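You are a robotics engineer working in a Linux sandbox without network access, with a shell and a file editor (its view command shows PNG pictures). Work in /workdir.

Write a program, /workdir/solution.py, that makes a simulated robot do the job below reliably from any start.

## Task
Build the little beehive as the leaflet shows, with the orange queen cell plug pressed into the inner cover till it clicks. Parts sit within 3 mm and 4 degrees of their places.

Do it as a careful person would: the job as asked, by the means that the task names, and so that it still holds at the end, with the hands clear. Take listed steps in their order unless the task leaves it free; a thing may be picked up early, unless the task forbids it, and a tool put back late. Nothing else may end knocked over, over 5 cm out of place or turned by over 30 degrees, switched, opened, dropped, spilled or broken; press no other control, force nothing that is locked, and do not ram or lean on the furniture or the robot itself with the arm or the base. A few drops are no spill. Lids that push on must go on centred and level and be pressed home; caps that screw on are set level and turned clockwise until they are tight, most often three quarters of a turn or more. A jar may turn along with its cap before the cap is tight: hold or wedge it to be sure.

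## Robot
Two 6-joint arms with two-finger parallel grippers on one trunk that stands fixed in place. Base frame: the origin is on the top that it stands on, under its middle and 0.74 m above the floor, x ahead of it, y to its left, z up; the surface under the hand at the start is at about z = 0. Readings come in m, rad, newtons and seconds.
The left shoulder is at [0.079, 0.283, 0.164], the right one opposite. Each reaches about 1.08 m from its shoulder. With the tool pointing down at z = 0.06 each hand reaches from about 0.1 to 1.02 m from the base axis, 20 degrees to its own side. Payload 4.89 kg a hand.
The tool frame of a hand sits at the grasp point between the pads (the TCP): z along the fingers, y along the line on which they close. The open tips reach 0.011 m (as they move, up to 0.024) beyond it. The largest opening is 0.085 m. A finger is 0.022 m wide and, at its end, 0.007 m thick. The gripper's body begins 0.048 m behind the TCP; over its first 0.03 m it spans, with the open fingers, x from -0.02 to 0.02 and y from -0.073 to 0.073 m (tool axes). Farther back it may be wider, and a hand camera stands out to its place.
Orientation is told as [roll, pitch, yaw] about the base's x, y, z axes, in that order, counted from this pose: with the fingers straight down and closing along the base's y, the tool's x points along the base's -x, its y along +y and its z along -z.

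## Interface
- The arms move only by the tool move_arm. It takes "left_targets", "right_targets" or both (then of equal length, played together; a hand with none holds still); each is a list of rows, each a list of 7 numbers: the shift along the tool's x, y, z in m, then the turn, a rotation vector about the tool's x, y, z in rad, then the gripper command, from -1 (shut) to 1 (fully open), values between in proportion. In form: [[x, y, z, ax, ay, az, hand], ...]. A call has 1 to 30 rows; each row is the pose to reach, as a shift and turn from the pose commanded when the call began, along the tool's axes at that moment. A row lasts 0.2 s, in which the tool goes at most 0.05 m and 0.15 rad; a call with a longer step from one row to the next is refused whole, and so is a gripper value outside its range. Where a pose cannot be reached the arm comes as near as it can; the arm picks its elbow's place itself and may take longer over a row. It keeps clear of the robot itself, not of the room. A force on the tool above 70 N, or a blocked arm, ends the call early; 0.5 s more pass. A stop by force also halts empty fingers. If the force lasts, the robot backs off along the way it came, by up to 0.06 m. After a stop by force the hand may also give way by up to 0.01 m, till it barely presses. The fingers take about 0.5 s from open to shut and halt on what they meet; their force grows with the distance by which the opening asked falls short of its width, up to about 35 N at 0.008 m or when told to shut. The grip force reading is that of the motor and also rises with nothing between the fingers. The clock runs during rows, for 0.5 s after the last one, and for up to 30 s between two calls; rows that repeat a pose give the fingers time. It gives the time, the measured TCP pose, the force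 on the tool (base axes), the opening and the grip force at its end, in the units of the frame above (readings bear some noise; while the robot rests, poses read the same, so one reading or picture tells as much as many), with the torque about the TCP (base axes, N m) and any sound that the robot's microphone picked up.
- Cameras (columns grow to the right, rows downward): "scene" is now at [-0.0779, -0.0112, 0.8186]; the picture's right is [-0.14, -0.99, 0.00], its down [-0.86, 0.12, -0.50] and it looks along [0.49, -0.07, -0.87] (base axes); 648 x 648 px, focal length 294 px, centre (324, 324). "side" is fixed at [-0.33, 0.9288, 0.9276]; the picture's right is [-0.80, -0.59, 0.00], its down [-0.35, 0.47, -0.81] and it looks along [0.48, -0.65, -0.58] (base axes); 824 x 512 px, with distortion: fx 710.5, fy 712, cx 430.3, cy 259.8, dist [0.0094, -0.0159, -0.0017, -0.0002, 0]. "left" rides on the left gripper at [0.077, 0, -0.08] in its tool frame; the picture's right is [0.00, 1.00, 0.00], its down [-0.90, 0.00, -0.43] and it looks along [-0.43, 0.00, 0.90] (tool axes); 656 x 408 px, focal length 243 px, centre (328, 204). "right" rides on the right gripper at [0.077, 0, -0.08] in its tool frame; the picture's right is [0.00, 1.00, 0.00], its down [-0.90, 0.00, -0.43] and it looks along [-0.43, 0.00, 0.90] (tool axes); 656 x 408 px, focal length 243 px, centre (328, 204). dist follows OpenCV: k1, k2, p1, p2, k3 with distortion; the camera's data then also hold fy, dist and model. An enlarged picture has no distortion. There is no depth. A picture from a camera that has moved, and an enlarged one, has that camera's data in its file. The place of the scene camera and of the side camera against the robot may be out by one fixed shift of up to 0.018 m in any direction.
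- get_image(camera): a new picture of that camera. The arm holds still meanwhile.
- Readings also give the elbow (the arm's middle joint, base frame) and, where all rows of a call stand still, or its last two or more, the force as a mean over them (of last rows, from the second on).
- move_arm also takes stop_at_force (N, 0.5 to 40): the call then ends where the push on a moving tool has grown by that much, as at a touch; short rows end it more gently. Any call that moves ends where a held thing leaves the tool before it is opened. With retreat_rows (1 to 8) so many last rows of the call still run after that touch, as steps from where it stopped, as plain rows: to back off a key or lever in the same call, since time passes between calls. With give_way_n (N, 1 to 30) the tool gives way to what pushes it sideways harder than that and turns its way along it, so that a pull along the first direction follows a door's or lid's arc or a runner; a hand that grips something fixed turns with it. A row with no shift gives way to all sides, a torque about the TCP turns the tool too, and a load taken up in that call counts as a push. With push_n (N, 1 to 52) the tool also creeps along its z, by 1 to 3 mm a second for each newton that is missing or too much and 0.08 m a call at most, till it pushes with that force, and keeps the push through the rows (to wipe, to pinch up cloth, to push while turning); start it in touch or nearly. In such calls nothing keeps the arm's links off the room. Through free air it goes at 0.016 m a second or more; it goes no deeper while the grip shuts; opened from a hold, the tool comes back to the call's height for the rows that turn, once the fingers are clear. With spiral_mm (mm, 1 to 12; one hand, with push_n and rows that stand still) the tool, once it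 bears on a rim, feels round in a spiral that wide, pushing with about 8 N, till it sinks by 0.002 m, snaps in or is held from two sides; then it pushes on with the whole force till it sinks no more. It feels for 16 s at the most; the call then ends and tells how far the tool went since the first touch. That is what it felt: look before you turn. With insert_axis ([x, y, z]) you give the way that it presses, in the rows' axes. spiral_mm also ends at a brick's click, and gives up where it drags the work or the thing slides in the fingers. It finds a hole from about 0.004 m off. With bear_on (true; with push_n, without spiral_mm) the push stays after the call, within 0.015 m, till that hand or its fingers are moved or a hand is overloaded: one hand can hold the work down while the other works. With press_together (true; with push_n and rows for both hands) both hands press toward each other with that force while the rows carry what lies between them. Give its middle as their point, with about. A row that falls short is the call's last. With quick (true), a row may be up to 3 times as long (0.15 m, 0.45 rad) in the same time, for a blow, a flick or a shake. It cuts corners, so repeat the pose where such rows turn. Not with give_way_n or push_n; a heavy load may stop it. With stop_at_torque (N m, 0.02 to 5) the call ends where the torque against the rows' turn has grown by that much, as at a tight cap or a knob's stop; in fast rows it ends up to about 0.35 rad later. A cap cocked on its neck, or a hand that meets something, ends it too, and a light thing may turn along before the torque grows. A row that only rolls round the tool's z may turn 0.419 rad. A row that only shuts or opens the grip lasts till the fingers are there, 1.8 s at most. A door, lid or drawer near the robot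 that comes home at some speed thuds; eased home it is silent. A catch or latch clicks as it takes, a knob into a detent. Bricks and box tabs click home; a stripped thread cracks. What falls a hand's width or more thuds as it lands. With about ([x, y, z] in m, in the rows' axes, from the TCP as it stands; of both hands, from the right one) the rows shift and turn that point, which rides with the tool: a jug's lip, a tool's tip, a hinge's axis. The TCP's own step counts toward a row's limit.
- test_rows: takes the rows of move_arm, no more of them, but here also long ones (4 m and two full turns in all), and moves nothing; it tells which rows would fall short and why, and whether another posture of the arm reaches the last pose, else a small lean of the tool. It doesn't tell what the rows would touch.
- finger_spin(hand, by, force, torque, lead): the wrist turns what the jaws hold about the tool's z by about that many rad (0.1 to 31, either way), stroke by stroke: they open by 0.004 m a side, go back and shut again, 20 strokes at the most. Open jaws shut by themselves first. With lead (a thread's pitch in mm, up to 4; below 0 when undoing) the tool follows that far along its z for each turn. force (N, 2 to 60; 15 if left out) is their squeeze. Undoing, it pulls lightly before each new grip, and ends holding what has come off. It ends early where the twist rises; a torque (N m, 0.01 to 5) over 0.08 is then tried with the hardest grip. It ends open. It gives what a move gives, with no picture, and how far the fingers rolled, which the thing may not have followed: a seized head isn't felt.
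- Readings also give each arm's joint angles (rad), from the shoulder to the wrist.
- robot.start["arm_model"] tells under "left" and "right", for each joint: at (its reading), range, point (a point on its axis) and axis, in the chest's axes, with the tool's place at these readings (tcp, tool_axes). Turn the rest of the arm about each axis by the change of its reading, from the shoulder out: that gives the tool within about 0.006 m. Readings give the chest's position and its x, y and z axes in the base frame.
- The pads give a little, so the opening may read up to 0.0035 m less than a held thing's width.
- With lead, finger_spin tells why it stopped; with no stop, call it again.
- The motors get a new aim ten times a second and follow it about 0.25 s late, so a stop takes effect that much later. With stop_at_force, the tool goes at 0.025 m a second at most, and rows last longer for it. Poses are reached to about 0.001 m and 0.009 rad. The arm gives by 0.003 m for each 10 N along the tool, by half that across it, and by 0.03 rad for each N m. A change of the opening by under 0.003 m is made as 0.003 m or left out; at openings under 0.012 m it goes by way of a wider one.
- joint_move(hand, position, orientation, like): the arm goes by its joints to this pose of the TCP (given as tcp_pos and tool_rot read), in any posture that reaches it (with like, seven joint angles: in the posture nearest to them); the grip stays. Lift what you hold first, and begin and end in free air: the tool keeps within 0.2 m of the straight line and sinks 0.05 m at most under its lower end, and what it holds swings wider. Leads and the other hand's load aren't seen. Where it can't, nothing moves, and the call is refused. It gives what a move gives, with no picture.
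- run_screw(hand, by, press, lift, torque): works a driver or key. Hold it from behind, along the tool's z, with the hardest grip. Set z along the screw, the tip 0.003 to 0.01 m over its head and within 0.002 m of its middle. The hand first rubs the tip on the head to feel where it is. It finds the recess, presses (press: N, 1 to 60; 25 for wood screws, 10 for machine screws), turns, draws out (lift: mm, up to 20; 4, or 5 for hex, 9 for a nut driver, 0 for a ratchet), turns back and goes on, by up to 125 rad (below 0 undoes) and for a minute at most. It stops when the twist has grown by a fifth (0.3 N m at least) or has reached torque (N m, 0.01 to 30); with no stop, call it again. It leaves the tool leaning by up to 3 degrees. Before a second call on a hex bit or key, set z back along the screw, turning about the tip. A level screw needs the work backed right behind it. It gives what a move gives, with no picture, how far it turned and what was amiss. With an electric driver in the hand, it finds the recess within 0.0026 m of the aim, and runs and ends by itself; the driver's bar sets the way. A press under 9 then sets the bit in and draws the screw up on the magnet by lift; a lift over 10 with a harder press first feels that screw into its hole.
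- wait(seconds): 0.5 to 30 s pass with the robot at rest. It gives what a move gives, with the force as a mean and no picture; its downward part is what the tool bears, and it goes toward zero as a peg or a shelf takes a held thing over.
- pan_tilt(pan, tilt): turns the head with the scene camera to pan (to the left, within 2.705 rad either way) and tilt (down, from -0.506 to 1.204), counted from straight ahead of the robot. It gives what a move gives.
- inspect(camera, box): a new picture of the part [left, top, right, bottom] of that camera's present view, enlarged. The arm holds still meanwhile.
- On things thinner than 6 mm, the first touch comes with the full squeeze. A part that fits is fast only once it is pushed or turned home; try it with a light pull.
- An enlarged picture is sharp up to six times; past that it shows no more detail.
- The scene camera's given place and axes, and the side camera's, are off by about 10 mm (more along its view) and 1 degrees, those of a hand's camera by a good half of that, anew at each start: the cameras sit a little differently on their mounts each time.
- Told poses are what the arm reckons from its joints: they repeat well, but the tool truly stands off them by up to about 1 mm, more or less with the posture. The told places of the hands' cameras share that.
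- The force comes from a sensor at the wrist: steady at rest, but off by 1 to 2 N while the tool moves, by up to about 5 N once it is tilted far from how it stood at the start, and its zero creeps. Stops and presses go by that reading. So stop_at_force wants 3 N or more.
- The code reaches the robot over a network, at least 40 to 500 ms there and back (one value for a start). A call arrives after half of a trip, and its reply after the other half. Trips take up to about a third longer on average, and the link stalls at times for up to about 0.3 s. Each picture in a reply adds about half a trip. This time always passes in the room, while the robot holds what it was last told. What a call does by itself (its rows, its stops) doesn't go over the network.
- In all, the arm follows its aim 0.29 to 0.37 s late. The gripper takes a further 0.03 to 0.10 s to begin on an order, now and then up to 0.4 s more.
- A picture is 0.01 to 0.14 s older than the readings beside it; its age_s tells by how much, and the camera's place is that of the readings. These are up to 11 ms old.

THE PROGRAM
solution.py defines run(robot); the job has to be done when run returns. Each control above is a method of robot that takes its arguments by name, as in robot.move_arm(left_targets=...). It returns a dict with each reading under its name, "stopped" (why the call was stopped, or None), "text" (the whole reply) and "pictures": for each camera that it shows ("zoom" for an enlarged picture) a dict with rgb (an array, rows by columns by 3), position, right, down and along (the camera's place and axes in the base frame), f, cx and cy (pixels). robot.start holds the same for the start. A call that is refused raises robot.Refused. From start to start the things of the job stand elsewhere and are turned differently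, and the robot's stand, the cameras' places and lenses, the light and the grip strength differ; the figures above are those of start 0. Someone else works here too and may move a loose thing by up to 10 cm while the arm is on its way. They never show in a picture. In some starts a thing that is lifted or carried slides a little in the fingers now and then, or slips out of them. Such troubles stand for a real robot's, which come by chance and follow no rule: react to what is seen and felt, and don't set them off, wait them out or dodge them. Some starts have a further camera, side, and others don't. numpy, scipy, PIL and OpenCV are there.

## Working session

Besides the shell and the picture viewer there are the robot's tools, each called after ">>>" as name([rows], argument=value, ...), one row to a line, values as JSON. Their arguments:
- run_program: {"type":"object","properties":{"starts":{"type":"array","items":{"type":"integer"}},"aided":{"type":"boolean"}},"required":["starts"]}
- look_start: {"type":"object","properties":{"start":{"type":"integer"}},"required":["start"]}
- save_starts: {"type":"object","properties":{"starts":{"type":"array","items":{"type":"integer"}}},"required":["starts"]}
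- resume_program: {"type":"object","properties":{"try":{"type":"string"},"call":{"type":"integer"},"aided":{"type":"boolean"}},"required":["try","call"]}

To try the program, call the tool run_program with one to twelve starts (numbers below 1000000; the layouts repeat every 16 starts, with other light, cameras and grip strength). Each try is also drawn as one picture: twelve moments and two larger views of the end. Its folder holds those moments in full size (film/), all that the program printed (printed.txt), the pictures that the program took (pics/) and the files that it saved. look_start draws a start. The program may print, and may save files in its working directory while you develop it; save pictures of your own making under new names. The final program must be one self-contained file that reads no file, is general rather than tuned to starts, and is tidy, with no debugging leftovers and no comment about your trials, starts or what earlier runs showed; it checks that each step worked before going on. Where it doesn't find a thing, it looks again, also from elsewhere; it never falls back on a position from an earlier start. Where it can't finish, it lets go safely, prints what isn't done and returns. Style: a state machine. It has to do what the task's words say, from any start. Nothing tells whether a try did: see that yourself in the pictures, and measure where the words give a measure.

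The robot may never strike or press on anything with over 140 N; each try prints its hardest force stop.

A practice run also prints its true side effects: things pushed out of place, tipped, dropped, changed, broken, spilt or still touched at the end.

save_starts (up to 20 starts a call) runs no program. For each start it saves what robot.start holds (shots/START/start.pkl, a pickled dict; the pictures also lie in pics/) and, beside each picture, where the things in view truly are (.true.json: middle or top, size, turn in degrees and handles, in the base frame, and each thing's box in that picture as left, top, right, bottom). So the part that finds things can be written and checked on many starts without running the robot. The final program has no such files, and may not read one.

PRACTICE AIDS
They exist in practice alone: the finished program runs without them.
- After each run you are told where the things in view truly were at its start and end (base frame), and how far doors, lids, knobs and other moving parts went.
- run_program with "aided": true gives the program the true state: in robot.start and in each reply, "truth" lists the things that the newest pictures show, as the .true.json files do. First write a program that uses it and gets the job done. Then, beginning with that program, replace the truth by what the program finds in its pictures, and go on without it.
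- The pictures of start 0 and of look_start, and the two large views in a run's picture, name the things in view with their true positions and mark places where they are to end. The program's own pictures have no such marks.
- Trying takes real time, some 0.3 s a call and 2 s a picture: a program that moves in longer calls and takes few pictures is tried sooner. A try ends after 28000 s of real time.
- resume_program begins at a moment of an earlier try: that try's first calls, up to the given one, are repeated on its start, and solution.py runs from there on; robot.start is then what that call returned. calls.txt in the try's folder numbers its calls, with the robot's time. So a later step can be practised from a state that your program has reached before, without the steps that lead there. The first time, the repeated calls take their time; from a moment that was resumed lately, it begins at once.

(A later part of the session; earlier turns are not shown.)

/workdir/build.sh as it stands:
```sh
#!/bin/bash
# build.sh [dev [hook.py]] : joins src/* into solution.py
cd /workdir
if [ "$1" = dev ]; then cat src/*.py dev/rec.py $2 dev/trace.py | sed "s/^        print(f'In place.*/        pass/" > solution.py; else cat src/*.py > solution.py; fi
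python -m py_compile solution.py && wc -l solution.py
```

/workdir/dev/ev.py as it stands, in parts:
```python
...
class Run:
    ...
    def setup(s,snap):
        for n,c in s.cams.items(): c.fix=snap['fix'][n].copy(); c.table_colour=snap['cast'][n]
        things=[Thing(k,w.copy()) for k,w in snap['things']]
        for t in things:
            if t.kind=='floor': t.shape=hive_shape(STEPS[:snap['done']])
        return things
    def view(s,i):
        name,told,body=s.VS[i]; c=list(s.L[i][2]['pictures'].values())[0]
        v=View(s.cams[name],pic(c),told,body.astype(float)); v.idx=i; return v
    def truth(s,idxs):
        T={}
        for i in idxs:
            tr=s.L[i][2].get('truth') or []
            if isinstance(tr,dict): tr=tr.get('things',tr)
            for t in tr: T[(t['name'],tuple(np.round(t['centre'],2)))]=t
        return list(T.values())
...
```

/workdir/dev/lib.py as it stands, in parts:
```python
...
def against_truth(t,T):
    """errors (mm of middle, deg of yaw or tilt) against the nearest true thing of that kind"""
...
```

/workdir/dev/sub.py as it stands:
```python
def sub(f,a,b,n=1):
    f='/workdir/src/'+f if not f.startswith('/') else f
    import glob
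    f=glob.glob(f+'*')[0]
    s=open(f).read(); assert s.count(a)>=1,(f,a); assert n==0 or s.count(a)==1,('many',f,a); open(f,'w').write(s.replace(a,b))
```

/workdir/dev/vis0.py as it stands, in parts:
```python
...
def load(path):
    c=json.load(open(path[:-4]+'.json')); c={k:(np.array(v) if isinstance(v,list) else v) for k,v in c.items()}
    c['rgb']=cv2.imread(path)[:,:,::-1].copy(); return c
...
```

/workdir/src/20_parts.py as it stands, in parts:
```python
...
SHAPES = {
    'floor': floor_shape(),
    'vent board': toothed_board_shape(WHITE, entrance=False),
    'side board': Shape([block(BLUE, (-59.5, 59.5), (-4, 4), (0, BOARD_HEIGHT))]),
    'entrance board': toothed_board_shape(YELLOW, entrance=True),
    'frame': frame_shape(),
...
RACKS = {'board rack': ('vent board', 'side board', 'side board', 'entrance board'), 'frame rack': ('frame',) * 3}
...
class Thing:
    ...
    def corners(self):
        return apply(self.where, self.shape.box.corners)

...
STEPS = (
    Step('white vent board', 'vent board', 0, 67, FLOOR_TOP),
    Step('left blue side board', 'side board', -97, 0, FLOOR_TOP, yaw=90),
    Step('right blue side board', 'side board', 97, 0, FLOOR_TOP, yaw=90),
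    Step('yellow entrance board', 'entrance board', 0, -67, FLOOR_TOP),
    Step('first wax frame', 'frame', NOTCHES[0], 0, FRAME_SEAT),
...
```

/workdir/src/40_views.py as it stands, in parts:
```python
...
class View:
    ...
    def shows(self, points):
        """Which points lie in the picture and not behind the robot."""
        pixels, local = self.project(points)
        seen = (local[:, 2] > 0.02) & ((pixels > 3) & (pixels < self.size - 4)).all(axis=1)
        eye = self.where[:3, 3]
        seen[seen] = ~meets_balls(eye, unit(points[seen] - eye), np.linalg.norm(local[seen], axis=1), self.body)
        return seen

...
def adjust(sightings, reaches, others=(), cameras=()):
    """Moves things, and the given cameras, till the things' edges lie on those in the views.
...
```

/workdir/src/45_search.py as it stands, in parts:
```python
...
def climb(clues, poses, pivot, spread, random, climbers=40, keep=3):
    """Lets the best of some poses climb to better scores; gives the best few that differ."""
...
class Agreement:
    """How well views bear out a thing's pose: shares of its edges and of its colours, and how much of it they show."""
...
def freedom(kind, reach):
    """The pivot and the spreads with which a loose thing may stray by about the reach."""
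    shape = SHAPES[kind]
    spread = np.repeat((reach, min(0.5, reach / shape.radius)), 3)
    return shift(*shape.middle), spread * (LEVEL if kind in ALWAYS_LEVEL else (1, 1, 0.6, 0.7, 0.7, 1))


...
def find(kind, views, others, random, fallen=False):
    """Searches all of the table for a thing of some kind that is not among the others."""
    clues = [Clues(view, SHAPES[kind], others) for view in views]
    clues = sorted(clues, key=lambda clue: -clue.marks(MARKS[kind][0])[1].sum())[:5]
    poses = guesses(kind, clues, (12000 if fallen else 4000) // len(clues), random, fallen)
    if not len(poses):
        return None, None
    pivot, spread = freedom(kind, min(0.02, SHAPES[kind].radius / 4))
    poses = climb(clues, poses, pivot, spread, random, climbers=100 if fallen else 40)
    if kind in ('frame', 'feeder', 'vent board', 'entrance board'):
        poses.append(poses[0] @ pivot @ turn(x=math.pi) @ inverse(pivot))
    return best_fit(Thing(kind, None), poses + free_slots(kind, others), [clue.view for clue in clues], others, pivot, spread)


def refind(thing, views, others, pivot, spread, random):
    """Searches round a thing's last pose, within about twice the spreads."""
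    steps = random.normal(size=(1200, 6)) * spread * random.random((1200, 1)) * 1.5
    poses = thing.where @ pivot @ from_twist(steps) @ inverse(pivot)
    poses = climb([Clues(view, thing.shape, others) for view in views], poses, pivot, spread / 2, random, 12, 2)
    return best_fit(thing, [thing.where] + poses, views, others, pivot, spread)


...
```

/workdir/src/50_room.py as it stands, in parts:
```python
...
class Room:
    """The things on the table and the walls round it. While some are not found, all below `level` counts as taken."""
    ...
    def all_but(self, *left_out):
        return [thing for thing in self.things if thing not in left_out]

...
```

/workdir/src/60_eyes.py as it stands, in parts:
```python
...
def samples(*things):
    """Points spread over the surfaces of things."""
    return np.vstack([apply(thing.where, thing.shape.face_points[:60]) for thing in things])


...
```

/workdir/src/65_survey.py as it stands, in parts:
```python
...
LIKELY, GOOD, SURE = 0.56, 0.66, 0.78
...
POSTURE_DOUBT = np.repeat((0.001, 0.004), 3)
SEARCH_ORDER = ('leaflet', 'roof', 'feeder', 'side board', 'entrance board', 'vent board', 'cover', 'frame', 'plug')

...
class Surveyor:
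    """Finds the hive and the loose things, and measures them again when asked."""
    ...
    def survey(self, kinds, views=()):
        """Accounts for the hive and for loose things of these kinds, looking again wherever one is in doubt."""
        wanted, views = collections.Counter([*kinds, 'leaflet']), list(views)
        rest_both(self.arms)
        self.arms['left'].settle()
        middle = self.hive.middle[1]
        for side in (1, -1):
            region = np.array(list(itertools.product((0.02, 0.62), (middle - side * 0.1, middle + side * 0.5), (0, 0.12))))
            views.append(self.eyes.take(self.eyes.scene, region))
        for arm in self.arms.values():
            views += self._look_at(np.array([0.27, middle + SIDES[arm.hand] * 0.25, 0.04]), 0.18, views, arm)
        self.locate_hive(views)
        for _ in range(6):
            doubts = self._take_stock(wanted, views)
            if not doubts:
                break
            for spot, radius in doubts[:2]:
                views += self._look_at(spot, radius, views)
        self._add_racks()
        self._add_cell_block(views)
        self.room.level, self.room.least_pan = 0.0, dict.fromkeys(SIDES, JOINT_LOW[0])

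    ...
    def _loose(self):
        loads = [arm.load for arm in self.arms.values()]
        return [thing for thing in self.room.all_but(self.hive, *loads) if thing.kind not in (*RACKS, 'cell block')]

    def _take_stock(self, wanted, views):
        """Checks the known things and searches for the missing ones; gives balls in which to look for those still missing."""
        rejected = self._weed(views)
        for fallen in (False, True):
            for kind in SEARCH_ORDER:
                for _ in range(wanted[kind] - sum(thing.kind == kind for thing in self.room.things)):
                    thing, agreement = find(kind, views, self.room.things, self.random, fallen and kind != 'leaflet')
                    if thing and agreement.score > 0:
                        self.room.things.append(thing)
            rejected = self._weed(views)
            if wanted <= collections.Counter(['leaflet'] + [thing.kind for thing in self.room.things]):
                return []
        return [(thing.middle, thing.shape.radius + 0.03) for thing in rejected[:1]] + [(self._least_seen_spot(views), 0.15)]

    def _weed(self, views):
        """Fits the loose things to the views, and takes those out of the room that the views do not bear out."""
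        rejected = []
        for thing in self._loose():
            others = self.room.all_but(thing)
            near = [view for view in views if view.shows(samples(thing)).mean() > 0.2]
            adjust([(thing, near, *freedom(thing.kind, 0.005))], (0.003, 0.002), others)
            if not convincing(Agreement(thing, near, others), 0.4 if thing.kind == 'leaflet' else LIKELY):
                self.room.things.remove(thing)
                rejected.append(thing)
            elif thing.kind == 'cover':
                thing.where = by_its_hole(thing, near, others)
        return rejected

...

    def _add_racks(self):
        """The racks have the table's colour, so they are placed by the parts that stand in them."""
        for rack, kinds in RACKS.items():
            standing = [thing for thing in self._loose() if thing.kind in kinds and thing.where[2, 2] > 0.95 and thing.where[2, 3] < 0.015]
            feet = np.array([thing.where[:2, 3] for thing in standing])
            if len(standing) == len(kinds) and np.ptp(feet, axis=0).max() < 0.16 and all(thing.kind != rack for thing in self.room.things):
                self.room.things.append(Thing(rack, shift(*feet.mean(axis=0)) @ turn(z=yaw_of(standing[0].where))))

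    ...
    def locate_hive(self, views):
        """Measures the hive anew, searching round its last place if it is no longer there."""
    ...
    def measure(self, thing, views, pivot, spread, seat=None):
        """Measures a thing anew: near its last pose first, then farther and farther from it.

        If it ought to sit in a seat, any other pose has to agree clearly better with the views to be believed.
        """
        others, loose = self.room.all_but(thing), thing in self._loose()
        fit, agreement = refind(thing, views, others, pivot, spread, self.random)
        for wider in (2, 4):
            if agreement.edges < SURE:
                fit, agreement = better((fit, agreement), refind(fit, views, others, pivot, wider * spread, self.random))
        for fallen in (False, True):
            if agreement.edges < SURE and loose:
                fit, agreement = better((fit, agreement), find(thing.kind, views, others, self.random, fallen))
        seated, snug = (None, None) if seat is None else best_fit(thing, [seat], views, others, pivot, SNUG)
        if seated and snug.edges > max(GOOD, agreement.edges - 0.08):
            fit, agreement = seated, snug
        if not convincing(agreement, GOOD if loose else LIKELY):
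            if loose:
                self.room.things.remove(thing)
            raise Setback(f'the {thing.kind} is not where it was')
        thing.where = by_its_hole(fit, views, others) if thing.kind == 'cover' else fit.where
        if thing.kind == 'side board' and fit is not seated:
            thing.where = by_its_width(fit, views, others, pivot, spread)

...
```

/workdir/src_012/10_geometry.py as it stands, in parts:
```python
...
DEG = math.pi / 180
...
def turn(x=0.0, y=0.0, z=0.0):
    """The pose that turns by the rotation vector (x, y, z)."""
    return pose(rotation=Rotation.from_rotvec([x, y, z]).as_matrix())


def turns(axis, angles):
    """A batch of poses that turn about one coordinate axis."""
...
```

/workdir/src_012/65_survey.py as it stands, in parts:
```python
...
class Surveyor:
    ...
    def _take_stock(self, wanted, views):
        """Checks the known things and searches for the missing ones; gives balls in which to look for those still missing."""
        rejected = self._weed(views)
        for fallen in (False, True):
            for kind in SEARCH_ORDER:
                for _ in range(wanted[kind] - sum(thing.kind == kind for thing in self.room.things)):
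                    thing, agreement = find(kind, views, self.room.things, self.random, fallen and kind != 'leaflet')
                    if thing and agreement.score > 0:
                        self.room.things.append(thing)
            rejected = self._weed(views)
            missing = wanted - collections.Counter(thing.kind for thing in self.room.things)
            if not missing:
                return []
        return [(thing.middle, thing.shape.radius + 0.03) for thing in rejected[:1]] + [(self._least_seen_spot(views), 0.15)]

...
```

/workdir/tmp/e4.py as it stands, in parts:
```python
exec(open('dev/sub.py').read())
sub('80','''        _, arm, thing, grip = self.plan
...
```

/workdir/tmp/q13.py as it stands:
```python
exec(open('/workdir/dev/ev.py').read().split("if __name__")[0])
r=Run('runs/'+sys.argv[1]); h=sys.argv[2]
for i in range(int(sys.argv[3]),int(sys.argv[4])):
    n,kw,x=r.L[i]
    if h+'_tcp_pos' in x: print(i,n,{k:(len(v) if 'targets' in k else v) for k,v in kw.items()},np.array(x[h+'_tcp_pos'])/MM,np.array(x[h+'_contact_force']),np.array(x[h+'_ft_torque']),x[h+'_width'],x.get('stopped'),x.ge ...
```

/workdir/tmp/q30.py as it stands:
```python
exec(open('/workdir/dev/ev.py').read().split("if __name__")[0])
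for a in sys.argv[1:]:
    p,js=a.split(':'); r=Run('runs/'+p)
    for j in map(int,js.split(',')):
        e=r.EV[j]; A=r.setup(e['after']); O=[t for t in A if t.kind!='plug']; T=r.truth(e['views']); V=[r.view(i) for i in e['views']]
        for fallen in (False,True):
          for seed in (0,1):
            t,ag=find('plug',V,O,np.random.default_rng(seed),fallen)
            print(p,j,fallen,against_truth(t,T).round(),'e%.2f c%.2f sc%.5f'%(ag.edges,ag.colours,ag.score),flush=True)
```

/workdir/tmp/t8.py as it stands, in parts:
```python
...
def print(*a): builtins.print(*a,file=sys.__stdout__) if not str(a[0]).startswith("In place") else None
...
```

```bash
cd /workdir; export OMP_NUM_THREADS=1; cat > tmp/q34.py <<'E'
exec(open('/workdir/dev/ev.py').read().split("if __name__")[0])
for p in sys.argv[1:]:
    r=Run('runs/'+p); e=[e for e in r.EV if e['name']=='_take_stock'][0]; T=r.truth(e['views'])
    B=r.setup(e['before']); A=r.setup(e['after']); L=[t for t in B if t.kind=='leaflet'][0]; O=[t for t in A if t.kind!='leaflet']; V=[r.view(i) for i in e['views']]
    near=[v for v in V if v.shows(samples(L)).mean()>0.2]
    def show(tag,t):
        a=Agreement(t,near,O); print(p,tag,against_truth(t,T).round(1),'e%.2f c%.2f s%.2f'%(a.edges,a.colours,a.shown),' '.join(v.camera.name[0]+'%.2f'%Agreement(t,[v],O).edges for v in near),flush=True)
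    show('first',L)
    adjust([(L,near,*freedom('leaflet',0.005))],(0.003,0.002),O); show('adj',L)
    f,a=find('leaflet',V,O,np.random.default_rng(0)); show('find',f)
    f,a=refind(L,near,O,*freedom('leaflet',0.02),np.random.default_rng(0)); show('refind',f)
E
python tmp/q34.py 037_start177 038_start189 038_start190 038_start193 038_start191 038_start188
```

```text
037_start177 first [  4.9 -28.7  -0.5   1.7   0. ] e0.30 c0.59 s8.16 l0.27 l0.35 l0.18 r0.29 r0.30 r0.34 r0.35 s0.24 s0.38
037_start177 adj [  6.6 -27.8  -0.5   0.6   0. ] e0.35 c0.60 s8.27 l0.26 l0.42 l0.20 r0.37 r0.40 r0.38 r0.38 s0.28 s0.43
037_start177 find [49.9 -4.1 -0.5 14.4  0. ] e0.29 c0.64 s6.61 l0.15 l0.38 l0.36 r0.31 r0.34 r0.14 r0.30 s0.24 s0.23
037_start177 refind [ 0.1  0.7 -0.5  0.6  0. ] e0.56 c0.67 s8.58 l0.67 l0.55 l0.47 r0.55 r0.59 r0.57 r0.60 s0.58 s0.46
038_start189 first [24.7  6.7 -0.5  1.4  0. ] e0.36 c0.62 s8.35 l0.43 l0.17 l0.46 l0.56 r0.21 r0.37 r0.27 r0.53 s0.32
038_start189 adj [23.1  4.4 -0.5  1.1  0. ] e0.39 c0.62 s8.34 l0.57 l0.17 l0.40 l0.63 r0.21 r0.37 r0.32 r0.63 s0.45
038_start189 find [36.9  0.2 -0.5 10.8  0. ] e0.31 c0.64 s7.55 l0.31 l0.18 l0.41 l0.18 r0.31 r0.37 r0.25 r0.33 s0.31
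038_start189 refind [32.2 -7.9 -0.5 10.5  0. ] e0.28 c0.61 s7.60 l0.22 l0.19 l0.37 l0.20 r0.25 r0.38 r0.21 r0.28 s0.24
038_start190 first [22.2 27.3 -0.5  1.9  0. ] e0.29 c0.66 s6.60 l0.20 l0.28 r0.37 r0.25 r0.23 r0.34 s0.26
038_start190 adj [20.9 26.1 -0.5  1.7  0. ] e0.29 c0.66 s6.61 l0.19 l0.29 r0.38 r0.23 r0.31 r0.37 s0.26
038_start190 find [ 5.5 -5.3 -0.5  3.4  0. ] e0.37 c0.68 s6.47 l0.27 l0.39 r0.43 r0.42 r0.26 r0.39 s0.36
038_start190 refind [ 4.9 -1.1 -0.5  3.1  0. ] e0.42 c0.69 s6.55 l0.38 l0.44 r0.46 r0.41 r0.43 r0.42 s0.35
038_start193 first [-12.7 -17.5  -0.5  -2.8   0. ] e0.24 c0.56 s7.16 l0.17 l0.09 l0.29 r0.27 r0.23 r0.24 r0.21 s0.26 s0.24
038_start193 adj [-11.1 -16.1  -0.5  -3.5   0. ] e0.28 c0.57 s7.22 l0.24 l0.11 l0.35 r0.36 r0.31 r0.28 r0.18 s0.25 s0.24
038_start193 find [10.6 -1.7 -0.5  5.   0. ] e0.41 c0.62 s6.67 l0.43 l0.19 l0.58 r0.45 r0.48 r0.37 r0.43 s0.31 s0.39
038_start193 refind [ 0.5  1.1 -0.5 -0.7  0. ] e0.63 c0.67 s6.92 l0.86 l0.67 l0.64 r0.57 r0.52 r0.71 r0.59 s0.60 s0.65
038_start191 first [16.5  1.  -0.5 -0.6  0. ] e0.37 c0.62 s5.74 l0.47 l0.44 l0.32 r0.38 r0.43 r0.25 r0.23 s0.64
038_start191 adj [15.8 -0.4 -0.5 -0.2  0. ] e0.42 c0.62 s5.75 l0.62 l0.45 l0.34 r0.40 r0.42 r0.32 r0.23 s0.84
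038_start191 find [-5.6  0.3 -0.5  0.1  0. ] e0.55 c0.61 s5.68 l0.55 l0.39 l0.59 r0.58 r0.49 r0.43 r0.61 s0.64
038_start191 refind [ 0.8 -0.4 -0.5 -1.2  0. ] e0.57 c0.64 s5.75 l0.84 l0.54 l0.53 r0.57 r0.48 r0.54 r0.68 s0.51
038_start188 first [ 37.2 -24.3  -0.5   0.5   0. ] e0.21 c0.58 s6.33 l0.12 l0.24 l0.12 r0.14 r0.27 r0.11 r0.44 s0.16 s0.03
038_start188 adj [ 35.8 -26.4  -0.5  -0.1   0. ] e0.23 c0.57 s6.38 l0.50 l0.23 l0.14 r0.17 r0.27 r0.12 r0.45 s0.14 s0.02
038_start188 find [-1.3  1.7 -0.5  0.9  0. ] e0.51 c0.66 s6.74 l0.48 l0.42 l0.54 r0.55 r0.45 r0.49 r0.43 s0.67 s0.65
038_start188 refind [ 13.  -11.   -0.6   6.5   0. ] e0.35 c0.63 s6.10 l0.26 l0.29 l0.30 r0.34 r0.28 r0.49 r0.50 s0.33 s0.26
```

```bash
cd /workdir; export OMP_NUM_THREADS=1; cat > tmp/e5.py <<'E'
exec(open('dev/sub.py').read())
sub('65',"SEARCH_ORDER = ('leaflet', 'roof',","SEARCH_ORDER = ('roof',")
sub('65',"collections.Counter([*kinds, 'leaflet']), list(views)","collections.Counter(kinds), list(views)")
sub('65',"""        self.locate_hive(views)
        for _ in range(6):""","""        self.locate_hive(views)
        self._place_leaflet(views)
        for _ in range(6):""")
sub('65',"(*RACKS, 'cell block')]","(*RACKS, 'cell block', 'leaflet')]")
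sub('65',"self.random, fallen and kind != 'leaflet')","self.random, fallen)")
sub('65',"collections.Counter(['leaflet'] + [thing.kind for thing in self.room.things])","collections.Counter(thing.kind for thing in self.room.things)")
sub('65',"0.4 if thing.kind == 'leaflet' else LIKELY","LIKELY")
sub('65',"""    def _add_racks(self):""","""    def _place_leaflet(self, views):
        \"\"\"The leaflet may be in a hand's way, so a rough place for it is better than none.\"\"\"
        others = [thing for thing in self.room.things if thing.kind != 'leaflet']
        fits = [(thing, Agreement(thing, views, others)) for thing in self.room.all_but(*others)]
        for reach in (None, 0.02, 0.01, None, 0.015):
            if not fits or fits[0][1].edges < 0.5:
                fits.append(refind(fits[0][0], views, others, *freedom('leaflet', reach), self.random) if fits and reach
                            else find('leaflet', views, others, self.random))
                fits = sorted((fit for fit in fits if fit[0]), key=lambda fit: -fit[1].edges)
        self.room.things = others + [thing for thing, _ in fits[:1]]

    def _add_racks(self):""")
E
python tmp/e5.py; ./build.sh; cat > tmp/q35.py <<'E'
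exec(open('/workdir/dev/ev.py').read().split("if __name__")[0])
for p in sys.argv[1:]:
    r=Run(p); e=[e for e in r.EV if e['name']=='_take_stock'][0]; T=r.truth(e['views']); V=[r.view(i) for i in e['views']]
    room=Room(); room.things=r.setup(e['before']); S=Surveyor(None,{},room,np.random.default_rng(0)); t0=time.process_time()
    S._place_leaflet(V); L=room.things[-1]
    print(p[5:],against_truth(L,T).round(1),'e%.2f'%Agreement(L,V,room.all_but(L)).edges,'%.1fs'%(time.process_time()-t0),flush=True)
E
(python tmp/q35.py runs/037_* > tmp/o1.txt 2>&1 &  python tmp/q35.py runs/038_* > tmp/o2.txt 2>&1; wait); cat tmp/o1.txt tmp/o2.txt
```

```text
2296 solution.py
037_start176 [ 2.   0.1 -0.5 -0.3  0. ] e0.61 3.1s
037_start177 [-0.6  1.  -0.5  0.4  0. ] e0.53 1.6s
037_start178 [-0.2  1.2 -0.5  0.6  0. ] e0.61 1.7s
037_start179 [-3.1 -2.8 -0.5 -0.3  0. ] e0.52 2.0s
037_start180 [-7.  -3.5 -0.6 -0.1  0. ] e0.56 2.1s
037_start181 [ 2.9  0.8 -0.5  0.   0. ] e0.57 3.3s
037_start182 [ 1.8 -0.2 -0.5 -0.7  0. ] e0.62 2.9s
037_start183 [ 2.4 -0.5 -0.5 -0.7  0. ] e0.54 3.4s
037_start184 [ 3.1 -4.9 -0.5 -0.3  0. ] e0.56 2.7s
037_start185 [-1.3  1.  -0.5  0.2  0. ] e0.59 1.6s
037_start186 [ 0.6  1.8 -0.5  0.6  0. ] e0.61 1.9s
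037_start187 [ 2.7 -0.6 -0.5 -0.2  0. ] e0.62 2.1s
038_start188 [-0.9  0.6 -0.4  0.4  0. ] e0.53 3.2s
038_start189 [24.7  6.7 -0.5  1.4  0. ] e0.35 5.5s
038_start190 [ 3.9 -5.1 -0.5  2.8  0. ] e0.37 5.6s
038_start191 [-5.   0.5 -0.5  0.2  0. ] e0.58 1.6s
038_start192 [ 2.3  2.2 -0.5 -0.1  0. ] e0.65 1.6s
038_start193 [57.9 -0.7 -0.5 18.1  0. ] e0.24 6.2s
038_start194 [-1.4  1.7 -0.5  0.3  0. ] e0.51 1.8s
038_start195 [ 0.7  0.3 -0.5  1.5  0. ] e0.57 2.6s
038_start196 [ 1.5  1.9 -0.5  0.2  0. ] e0.53 1.6s
038_start197 [ 2.4  1.8 -0.5  0.5  0. ] e0.62 1.6s
038_start198 [ 1.   1.5 -0.5 -0.3  0. ] e0.64 2.3s
038_start199 [-0.7  1.  -0.5  0.7  0. ] e0.52 2.2s
```

```bash
cd /workdir; export OMP_NUM_THREADS=1; cat > tmp/q35.py <<'E'
exec(open('/workdir/dev/ev.py').read().split("if __name__")[0])
for p in sys.argv[1:]:
    r=Run(p); e=[e for e in r.EV if e['name']=='_take_stock'][0]; T=r.truth(e['views']); V=[r.view(i) for i in e['views']]
    room=Room(); room.things=r.setup(e['before']); S=Surveyor(None,{},room,np.random.default_rng(1)); t0=time.process_time()
    S.hive=[t for t in room.things if t.kind=='floor'][0]
    d=S._take_stock(collections.Counter(s.kind for s in STEPS),V); t1=time.process_time()
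    worst=max(np.abs(against_truth(t,T)).max() for t in S._loose())
    S._place_leaflet(V); L=room.things[-1]
    print(p[5:],len(d),'worst %.1f'%worst,against_truth(L,T).round(1),'e%.2f'%Agreement(L,V,room.all_but(L)).edges,'%.1fs %.1fs'%(t1-t0,time.process_time()-t1),flush=True)
E
(python tmp/q35.py runs/037_* > tmp/o1.txt 2>&1 &  python tmp/q35.py runs/038_* > tmp/o2.txt 2>&1; wait); cat tmp/o1.txt tmp/o2.txt
```

```text
037_start176 0 worst 81.8 [ 1.9  0.6 -0.5 -0.3  0. ] e0.61 13.6s 0.9s
037_start177 0 worst 5.6 [-4.2 -1.5 -0.5 -0.2  0. ] e0.51 11.5s 0.8s
037_start178 0 worst 87.8 [ 0.2  1.3 -0.5  0.6  0. ] e0.61 11.4s 1.1s
037_start179 0 worst 2.5 [ 5.4 -6.2 -0.5 -0.8  0. ] e0.47 14.7s 5.9s
037_start180 0 worst 1.3 [ 12.3 -12.   -0.5   7.4   0. ] e0.40 13.1s 7.5s
037_start181 0 worst 1.9 [ 3.4 -4.1 -0.5 -0.2  0. ] e0.49 16.5s 1.2s
037_start182 0 worst 1.1 [ 1.8 -0.2 -0.5 -0.6  0. ] e0.61 14.2s 0.9s
037_start183 0 worst 2.0 [ 2.3 -0.5 -0.5 -0.7  0. ] e0.54 17.6s 2.6s
037_start184 2 worst 1.9 [ 1.5 -0.2 -0.5  0.4  0. ] e0.64 20.6s 1.2s
037_start185 0 worst 1.1 [-1.3  1.  -0.5  0.2  0. ] e0.59 21.4s 1.0s
037_start186 0 worst 1.6 [ 0.3  1.7 -0.5  0.6  0. ] e0.61 17.2s 1.2s
037_start187 0 worst 2.1 [ 2.8 -0.7 -0.5 -0.3  0. ] e0.62 15.2s 1.3s
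038_start188 2 worst 1.3 [-1.5  0.7 -0.5  0.6  0. ] e0.53 14.3s 3.0s
038_start189 0 worst 96.9 [24.7  6.7 -0.5  1.4  0. ] e0.35 11.5s 5.2s
038_start190 0 worst 1.6 [ 6.6 -5.7 -0.5  3.8  0. ] e0.35 13.6s 5.4s
038_start191 0 worst 1.1 [-6.   0.1 -0.5  0.1  0. ] e0.55 14.9s 1.2s
038_start192 0 worst 86.4 [ 2.2  2.1 -0.5 -0.1  0. ] e0.65 18.7s 1.1s
038_start193 0 worst 2.1 [ 8.5 -1.1 -0.5 -3.7  0. ] e0.52 15.0s 0.9s
038_start194 0 worst 0.9 [ 2.   3.6 -0.5  0.5  0. ] e0.57 15.6s 1.3s
038_start195 0 worst 1.9 [-1.1 -1.5 -0.5  1.8  0. ] e0.50 13.8s 2.4s
038_start196 2 worst 1.0 [-4.4 -0.8 -0.5  0.1  0. ] e0.51 18.5s 0.9s
038_start197 0 worst 1.0 [ 2.5  1.8 -0.5  0.5  0. ] e0.62 15.3s 1.3s
038_start198 0 worst 1.1 [ 1.5  1.1 -0.5  0.   0. ] e0.64 17.9s 1.4s
038_start199 0 worst 1.4 [-2.6  0.5 -0.5  0.9  0. ] e0.54 16.9s 1.0s
```

```bash
cd /workdir; export OMP_NUM_THREADS=1; cat > tmp/q36.py <<'E'
exec(open('/workdir/dev/ev.py').read().split("if __name__")[0])
W=collections.Counter(s.kind for s in STEPS)
def report(things,T):
    L=[t for t in things if t.kind in W]
    return [(t.kind,against_truth(t,T).round().tolist()) for t in L if np.abs(against_truth(t,T)).max()>8], list((W-collections.Counter(t.kind for t in L)).elements())
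for p in sys.argv[1:]:
    r=Run('runs/'+p); e=[e for e in r.EV if e['name']=='_take_stock'][0]; T=r.truth(e['views']); V=[r.view(i) for i in e['views']]
    print(p,'as run',report(r.setup(e['after']),T))
    for first in (0,1):
        room=Room(); room.things=r.setup(e['before']); S=Surveyor(None,{},room,np.random.default_rng(1))
        S.hive=[t for t in room.things if t.kind=='floor'][0]
        if first: S._place_leaflet(V)
        d=S._take_stock(W,V); print('    ',first,report(room.things,T),flush=True)
E
(python tmp/q36.py 037_start176 037_start178 037_start184 038_start196 > tmp/o1.txt 2>&1 &  python tmp/q36.py 038_start188 038_start189 038_start192 > tmp/o2.txt 2>&1; wait); cat tmp/o1.txt tmp/o2.txt
```

```text
037_start176 as run ([], [])
     0 ([('plug', [10.0, 5.0, 11.0, 0.0, 82.0])], [])
     1 ([('plug', [11.0, 5.0, 11.0, 0.0, 83.0])], [])
037_start178 as run ([], [])
     0 ([('plug', [10.0, -7.0, 17.0, 0.0, 88.0])], [])
     1 ([('plug', [11.0, -7.0, 16.0, 0.0, 88.0])], [])
037_start184 as run ([], [])
     0 ([], ['plug'])
     1 ([], [])
038_start196 as run ([], ['plug'])
     0 ([], ['plug'])
     1 ([], ['plug'])
038_start188 as run ([], [])
     0 ([], ['vent board'])
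     1 ([], [])
038_start189 as run ([('plug', [6.0, 11.0, 12.0, 0.0, 100.0])], [])
     0 ([('plug', [6.0, 11.0, 9.0, 0.0, 97.0])], [])
     1 ([('plug', [6.0, 11.0, 9.0, 0.0, 97.0])], [])
038_start192 as run ([('plug', [10.0, 4.0, 14.0, 0.0, 86.0])], [])
     0 ([('plug', [10.0, 5.0, 16.0, 0.0, 86.0])], [])
     1 ([('plug', [10.0, 5.0, 16.0, 0.0, 85.0])], [])
```

```bash
cd /workdir; export OMP_NUM_THREADS=1; cat > tmp/q37.py <<'E'
exec(open('/workdir/dev/ev.py').read().split("if __name__")[0])
SIDE=[None]
def stances(kind,count,random,fallen):
    shape=SHAPES[kind]; poses=turns(2,random.uniform(0,2*math.pi,count))@SIDE[0]
    poses[:,2,3]=-(poses[:,2,:3]@shape.corners.T).min(axis=1); return poses
for a in sys.argv[1:]:
    p,js=a.split(':'); r=Run('runs/'+p)
    for j in map(int,js.split(',')):
        e=r.EV[j]; A=r.setup(e['after']); O=[t for t in A if t.kind!='plug']; T=r.truth(e['views']); V=[r.view(i) for i in e['views']]
        for side in (turn(x=-75*DEG),turn(x=math.pi)):
            SIDE[0]=side
            t,ag=find('plug',V,O,np.random.default_rng(0),False); al=Agreement(t,V,O)
            print(p,j,against_truth(t,T).round(),'e%.2f c%.2f sc%.5f'%(ag.edges,ag.colours,ag.score),'all e%.2f c%.2f sc%.5f'%(al.edges,al.colours,al.score),' '.join(v.camera.name[0]+'%.2f'%x.edges for v in V for x in [Agreement(t,[v],O)] if x.shown>0.3),flush=True)
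E
python tmp/q37.py 037_start176:1,57,65 037_start178:1 038_start189:1 038_start192:1 038_start196:1 037_start187:57 033_start149:1
```

```text
037_start176 1 [-0. -1. -0.  0.  1.] e0.78 c0.92 sc0.00585 all e0.78 c0.89 sc0.01044 l0.74 l0.78 l0.74 l0.78 r0.82 r0.76 r0.79 r0.74 s0.85 s0.85
037_start176 1 [11.  5. 11.  0. 85.] e0.56 c0.81 sc0.00360 all e0.54 c0.76 sc0.00615 l0.59 l0.44 l0.53 l0.55 r0.49 r0.59 r0.72 r0.48 s0.45 s0.49
037_start176 57 [  13.   -3.  -18.    0. -105.] e0.69 c0.40 sc0.00209 all e0.69 c0.40 sc0.00209 s0.79 s0.74 r0.53
037_start176 57 [ 0.  1. -0.  0. -3.] e0.79 c0.43 sc0.00250 all e0.79 c0.43 sc0.00250 s0.80 s0.77 r0.79
037_start176 65 [-16.   1.  -2.   0. -83.] e0.56 c0.33 sc0.00133 all e0.56 c0.33 sc0.00133 s0.60 s0.60 r0.51
037_start176 65 [ -8.  -1.   0.   0. -26.] e0.70 c0.37 sc0.00195 all e0.70 c0.37 sc0.00195 s0.67 s0.69 r0.73
037_start178 1 [-1. -1.  1.  0. -0.] e0.80 c0.90 sc0.00652 all e0.78 c0.88 sc0.01540 l0.67 l0.67 l0.83 l0.85 l0.85 r0.77 r0.77 r0.81 r0.72 s0.82 s0.80 l0.75 r0.74
037_start178 1 [10. -6. 16.  0. 89.] e0.61 c0.89 sc0.00422 all e0.57 c0.84 sc0.00976 l0.56 l0.44 l0.69 l0.57 l0.43 r0.53 r0.67 r0.64 r0.52 s0.63 s0.63 l0.57 r0.45
038_start189 1 [ 1. -1.  1.  0.  3.] e0.80 c0.93 sc0.00208 all e0.80 c0.93 sc0.00208 s0.85 r0.77
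038_start189 1 [ 6. 11. 10.  0. 97.] e0.61 c0.68 sc0.00132 all e0.61 c0.68 sc0.00132 s0.69 r0.56
038_start192 1 [ 1. -1.  1.  0. -1.] e0.74 c0.91 sc0.00578 all e0.74 c0.90 sc0.01269 l0.74 l0.76 l0.77 l0.69 l0.80 r0.64 r0.76 r0.74 r0.79 s0.70 s0.76 r0.74
038_start192 1 [10.  6. 16.  0. 83.] e0.52 c0.87 sc0.00347 all e0.52 c0.84 sc0.00805 l0.58 l0.41 l0.58 l0.53 l0.54 r0.45 r0.46 r0.59 r0.60 s0.48 s0.56 r0.45
038_start196 1 [-1. -0.  3.  0.  3.] e0.78 c0.86 sc0.00602 all e0.71 c0.74 sc0.00988 l0.80 l0.69 l0.69 l0.79 r0.65 r0.58 r0.55 s0.72 s0.74 l0.83
038_start196 1 [ 9.  6. 12.  0. 96.] e0.59 c0.75 sc0.00383 all e0.50 c0.62 sc0.00556 l0.37 l0.58 l0.36 l0.68 r0.42 r0.38 r0.42 s0.66 s0.62 l0.60
037_start187 57 [  -2.  -13.  -14.    0. -102.] e0.58 c0.66 sc0.00317 all e0.58 c0.66 sc0.00317 s0.58 s0.53 l0.72 r0.49
037_start187 57 [-1. -0.  0.  0. -1.] e0.82 c0.87 sc0.00488 all e0.82 c0.87 sc0.00488 s0.89 s0.87 l0.71 r0.84
033_start149 1 [-0. -0.  1.  0. -0.] e0.81 c0.89 sc0.00257 all e0.81 c0.89 sc0.00257 s0.84 s0.81 r0.80
033_start149 1 [ -4.  11.  14.   0. 101.] e0.64 c0.81 sc0.00195 all e0.64 c0.81 sc0.00195 s0.77 s0.78 r0.46
```

```bash
cd /workdir; export OMP_NUM_THREADS=1; cat > tmp/e6.py <<'E'
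exec(open('dev/sub.py').read())
sub('45',"""    poses = climb(clues, poses, pivot, spread, random, climbers=100 if fallen else 40)
""","""    on_its_head = (poses[:, 2, 2] < -0.7) & (kind == 'plug')
    poses = [where for group in (poses[on_its_head], poses[~on_its_head]) if len(group)
             for where in climb(clues, group, pivot, spread, random, climbers=100 if fallen else 40)]
""")
sub('65',"""        self._add_racks()
""","""        self._place_leaflet(views)
        self._add_racks()
""")
E
python tmp/e6.py; ./build.sh; python tmp/q30.py 037_start176:1,57,65 037_start178:1 038_start189:1 038_start192:1 038_start196:1 037_start187:57 033_start149:1,3,9 037_start184:1 | awk 'NR%2==1'
```

```text
2299 solution.py
037_start176 1 False [-0. -1.  0.  0.  1.] e0.77 c0.93 sc0.00583
037_start176 1 True [-0. -0. -0.  0.  3.] e0.77 c0.92 sc0.00577
037_start176 57 False [-0.  1. -0.  0. -2.] e0.78 c0.43 sc0.00250
037_start176 57 True [ 0.  1. -0.  0. -2.] e0.79 c0.42 sc0.00253
037_start176 65 False [-10.  -2.   2.   0. -24.] e0.66 c0.31 sc0.00178
037_start176 65 True [ -3.  -0.   1.   0. -21.] e0.70 c0.40 sc0.00187
037_start178 1 False [-1. -1.  1.  0. -0.] e0.80 c0.91 sc0.00655
037_start178 1 True [-1. -1.  1.  0. -0.] e0.80 c0.89 sc0.00647
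038_start189 1 False [ 1. -1.  1.  0.  3.] e0.79 c0.92 sc0.00205
038_start189 1 True [ 1. -1.  1.  0.  4.] e0.80 c0.93 sc0.00207
038_start192 1 False [ 1. -0.  0.  0.  0.] e0.74 c0.91 sc0.00579
038_start192 1 True [ 1. -1.  1.  0. -0.] e0.74 c0.91 sc0.00573
038_start196 1 False [-1. -0.  3.  0.  2.] e0.78 c0.86 sc0.00605
038_start196 1 True [-1. -1.  3.  0.  2.] e0.78 c0.86 sc0.00604
037_start187 57 False [-0. -0.  0.  0. -0.] e0.82 c0.87 sc0.00485
037_start187 57 True [-0. -0.  0.  0. -0.] e0.82 c0.87 sc0.00486
033_start149 1 False [ 0. -0.  1.  0.  1.] e0.81 c0.88 sc0.00261
033_start149 1 True [ 0.  0.  9.  0. 38.] e0.76 c0.90 sc0.00226
033_start149 3 False [-0.  0. -2.  0. 32.] e0.84 c0.93 sc0.00129
033_start149 3 True [ -7.  10.  24.   0. 101.] e0.77 c0.92 sc0.00130
033_start149 9 False [ 1. -0.  0.  0.  0.] e0.86 c0.92 sc0.00275
033_start149 9 True [ 1.  1.  8.  0. 38.] e0.78 c0.91 sc0.00232
037_start184 1 False [-0. -0.  1.  0. -2.] e0.79 c0.87 sc0.00608
037_start184 1 True [-1.  0.  2.  0.  1.] e0.77 c0.86 sc0.00592
```

```bash
cd /workdir; export OMP_NUM_THREADS=1; cat > tmp/q38.py <<'E'
import pickle,glob,os,numpy as np
for p in sorted(glob.glob('runs/01[2-5]_*')+glob.glob('runs/018_*')+glob.glob('runs/03[78]_*')):
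    if not os.path.exists(p+'/log.pkl'): continue
    L=pickle.load(open(p+'/log.pkl','rb')); last={}; out=[]; held=-99
    for i,(n,kw,r) in enumerate(L):
        if min(r.get('left_width',1),r.get('right_width',1))<0.035 and 'left_width' in r: touched=True
        tr=r.get('truth') or []
        if isinstance(tr,dict): tr=tr.get('things',tr)
        for t in tr:
            if t['name'] in('blue side board','wax frame'): continue
            c=np.array(t['centre'])
            if t['name'] in last:
                j,c0,y0=last[t['name']]
                d=np.linalg.norm(c-c0)
                if d>0.012 and abs(c[2]-c0[2])<0.002 and c[2]<0.14 and t['tilt']<3 or d>0.012 and t['name']=='queen cell plug' and c[2]<0.01 and c0[2]<0.01: out.append('%s@%d-%d %.0fmm %.0fdeg'%(t['name'],j,i,d*1e3,t['yaw']-y0))
            last[t['name']]=(i,c,t['yaw'])
    if out: print(p[5:],out)
E
timeout 550 python tmp/q38.py | cut -c1-260
```

```text
012_start107 ['queen cell plug@401-402 22mm 134deg']
012_start108 ['inner cover@168-169 70mm 0deg']
012_start110 ['inner cover@372-373 63mm -4deg']
014_start129 ['beehive leaflet@314-315 22mm 2deg']
014_start139 ['hive roof@375-376 59mm 0deg']
015_start143 ['hive roof@388-389 49mm -1deg', 'hive roof@389-390 34mm 0deg']
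015_start148 ['hive roof@532-533 84mm 5deg']
037_start177 ['board rack@123-124 26mm 1deg', 'board rack@157-158 31mm -1deg']
037_start180 ['queen cell plug@314-315 19mm 64deg']
037_start182 ['inner cover@344-345 43mm -3deg']
037_start186 ['queen cell plug@421-422 118mm 24deg']
038_start189 ['queen cell plug@411-412 224mm 121deg', 'queen cell plug@412-413 23mm -134deg']
038_start192 ['board rack@213-214 14mm 1deg', 'frame rack@413-414 12mm 6deg']
038_start193 ['yellow entrance board@101-102 27mm 0deg', 'board rack@101-102 27mm 0deg']
038_start195 ['queen cell plug@467-468 19mm 0deg']
```

```bash
cd /workdir; export OMP_NUM_THREADS=1; python dev/ev.py runs/037_start177 tr 1 3 | cut -c1-700; python tmp/q13.py 037_start177 left 120 126 | cut -c1-200;  python tmp/q13.py 037_start177 left 154 160 | cut -c1-200; echo; python tmp/q13.py 038_start193 left 99 104 | cut -c1-200; python - <<'E'
import pickle
for p,rng in(('037_start177',(100,122,123,124,125,156,157,158,159)),('038_start193',(86,93,100,101,102,103))):
    L=pickle.load(open('runs/'+p+'/log.pkl','rb'))
    for i in rng:
        tr=L[i][2].get('truth') or []
        print(i,[(t['name'][:6],t['centre'],t['yaw'],t['tilt']) for t in tr if 'board' in t['name'] and 'vent' not in t['name']])
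E
```

```text
[1] choose:87 choose:87<side board left cost 0.8 flaw 0.4 w 8> reach:87 grasp:94 lift:98 carry:99 align:101 lower:106 release:108 check:110
[2] choose:114 choose:114<side board left cost 3.9 flaw 3.6 w 8> reach:114 grasp:121 lift:125 carry:126 align:128 lower:133 release:135 check:137
[3] choose:141 choose:141<entrance board left cost 0.3 flaw 0.0 w 8> reach:141 choose:150<entrance board left cost 3.9 flaw 3.6 w 8> reach:150 grasp:155 lift:159 carry:160 align:161 lower:166 release:168 check:170
121 move_arm {'left_targets': 1} [258.5 490.9 200. ] [ 0.9 -0.2  1.2] [0.04 0.05 0.  ] 0.0248 None None
122 move_arm {'left_targets': 3} [249.7 491.6 165.3] [ 0.6 -0.4  1.1] [0.07 0.05 0.  ] 0.0248 None None
123 move_arm {'left_targets': 9, 'stop_at_force': 6} [240.  493.5 132.1] [0.4 0.6 1.4] [-0.1  -0.01  0.03] 0.0248 None None
124 move_arm {'left_targets': 2} [240.1 494.6 133.6] [ 1.2 -1.3  4.6] [ 0.15 -0.09  0.05] 0.008 None None
125 move_arm {'left_targets': 10} [240.1 494.4 292.2] [ 0.5  0.1 -0.2] [-0.03  0.04  0.  ] 0.008 None None
155 move_arm {'left_targets': 1} [297.2 483.  202.8] [ 1.1 -0.3  0.1] [0.07 0.17 0.  ] 0.024 None None
156 move_arm {'left_targets': 3} [291.1 484.1 169.8] [ 0.6 -0.2  0.3] [0.05 0.06 0.  ] 0.024 None None
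157 move_arm {'left_targets': 10, 'stop_at_force': 6} [284.7 486.6 133.8] [ 0.9 -0.1  1.2] [0.02 0.09 0.01] 0.024 None None
158 move_arm {'left_targets': 2} [284.6 486.5 134.3] [-0.7  0.   3. ] [0.08 0.08 0.  ] 0.008 None None
159 move_arm {'left_targets': 10} [284.8 486.  293.8] [ 0.4 -0.2  0. ] [0.03 0.04 0.  ] 0.008 None None

99 move_arm {'left_targets': 1} [258.2 489.4 199.1] [ 0.4 -0.2  0.2] [ 0.    0.1  -0.03] 0.024 None None
100 move_arm {'left_targets': 3} [247.6 491.3 165.5] [-0.2  0.3  0.3] [-0.08  0.    0.  ] 0.024 None None
101 move_arm {'left_targets': 9, 'stop_at_force': 6} [238.1 492.7 132.7] [-0.2  0.2  0.4] [-0.06  0.02  0.01] 0.024 None None
102 move_arm {'left_targets': 2} [238.8 492.6 134.2] [ 0.6 -0.1  3.4] [ 0.14 -0.06  0.02] 0.0079 None None
103 move_arm {'left_targets': 10} [239.1 492.9 292.2] [-0.2  0.  -0.5] [-0.04  0.02 -0.02] 0.0079 None None
100 [('blue s', [0.233, 0.495, 0.069], -101.0, 0), ('blue s', [0.459, 0.282, 0.233], 164.0, 0), ('yellow', [0.32, 0.479, 0.069], -101.0, 0), ('board ', [0.298, 0.483, 0.013], -101.0, 0)]
122 [('blue s', [0.233, 0.495, 0.069], -101.0, 0), ('blue s', [0.458, 0.281, 0.075], 164.0, 0), ('yellow', [0.32, 0.479, 0.069], -101.0, 0), ('board ', [0.298, 0.483, 0.013], -101.0, 0)]
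123 [('blue s', [0.233, 0.495, 0.069], -101.0, 0), ('blue s', [0.458, 0.281, 0.075], 164.0, 0), ('yellow', [0.32, 0.479, 0.069], -101.0, 0), ('board ', [0.298, 0.483, 0.013], -101.0, 0)]
124 [('blue s', [0.222, 0.498, 0.071], -100.0, 16), ('blue s', [0.458, 0.281, 0.075], 164.0, 0), ('yellow', [0.302, 0.483, 0.069], -100.0, 8), ('board ', [0.272, 0.488, 0.013], -100.0, 0)]
125 [('blue s', [0.222, 0.498, 0.23], -100.0, 17), ('blue s', [0.458, 0.281, 0.075], 164.0, 0), ('yellow', [0.286, 0.485, 0.069], -100.0, 7), ('board ', [0.271, 0.488, 0.013], -100.0, 0)]
156 [('blue s', [0.406, 0.095, 0.075], 164.0, 0), ('blue s', [0.458, 0.281, 0.075], 164.0, 0), ('yellow', [0.286, 0.485, 0.069], -100.0, 7), ('board ', [0.271, 0.488, 0.013], -100.0, 0)]
157 [('blue s', [0.406, 0.095, 0.075], 164.0, 0), ('blue s', [0.458, 0.281, 0.075], 164.0, 0), ('yellow', [0.286, 0.485, 0.069], -100.0, 7), ('board ', [0.271, 0.488, 0.013], -100.0, 0)]
158 [('blue s', [0.406, 0.095, 0.075], 164.0, 0), ('blue s', [0.458, 0.281, 0.075], 164.0, 0), ('yellow', [0.273, 0.488, 0.069], -101.0, 11), ('board ', [0.241, 0.494, 0.013], -101.0, 0)]
159 [('blue s', [0.406, 0.095, 0.075], 164.0, 0), ('blue s', [0.458, 0.281, 0.075], 164.0, 0), ('yellow', [0.273, 0.487, 0.229], -101.0, 10), ('board ', [0.241, 0.494, 0.013], -101.0, 0)]
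86 [('blue s', [0.233, 0.495, 0.069], -100.0, 0), ('blue s', [0.276, 0.487, 0.069], -100.0, 0), ('yellow', [0.319, 0.479, 0.069], -100.0, 0)]
93 [('blue s', [0.233, 0.495, 0.069], -100.0, 0), ('blue s', [0.276, 0.487, 0.069], -100.0, 0), ('yellow', [0.319, 0.479, 0.069], -100.0, 0), ('board ', [0.297, 0.483, 0.013], -100.0, 0)]
100 [('blue s', [0.233, 0.495, 0.069], -100.0, 0), ('blue s', [0.276, 0.487, 0.069], -100.0, 0), ('yellow', [0.319, 0.479, 0.069], -100.0, 0), ('board ', [0.297, 0.483, 0.013], -100.0, 0)]
101 [('blue s', [0.233, 0.495, 0.069], -100.0, 0), ('blue s', [0.276, 0.487, 0.069], -100.0, 0), ('yellow', [0.319, 0.479, 0.069], -100.0, 0), ('board ', [0.297, 0.483, 0.013], -100.0, 0)]
102 [('blue s', [0.22, 0.497, 0.071], -100.0, 16), ('blue s', [0.256, 0.491, 0.069], -100.0, 8), ('yellow', [0.292, 0.484, 0.069], -100.0, 1), ('board ', [0.27, 0.488, 0.013], -100.0, 0)]
103 [('blue s', [0.22, 0.497, 0.229], -100.0, 17), ('blue s', [0.255, 0.49, 0.069], -100.0, 9), ('yellow', [0.291, 0.484, 0.069], -100.0, 0), ('board ', [0.269, 0.488, 0.013], -100.0, 0)]
```

```bash
cd /workdir && wc -l src/* solution.py && grep -n "scoop" src/* | head -40
```

```text
   223 src/10_geometry.py
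   153 src/20_parts.py
   133 src/30_body.py
   199 src/40_views.py
   244 src/45_search.py
   138 src/50_room.py
   154 src/55_arms.py
   106 src/60_eyes.py
   269 src/65_survey.py
   295 src/70_grips.py
   385 src/80_job.py
  2299 solution.py
  4598 total
src/70_grips.py:102:def scoops(kind):
src/70_grips.py:216:        grips, options = GRIPS[thing.kind] + ([] if any(arm.other.load for arm in arms) else scoops(thing.kind)), []
```

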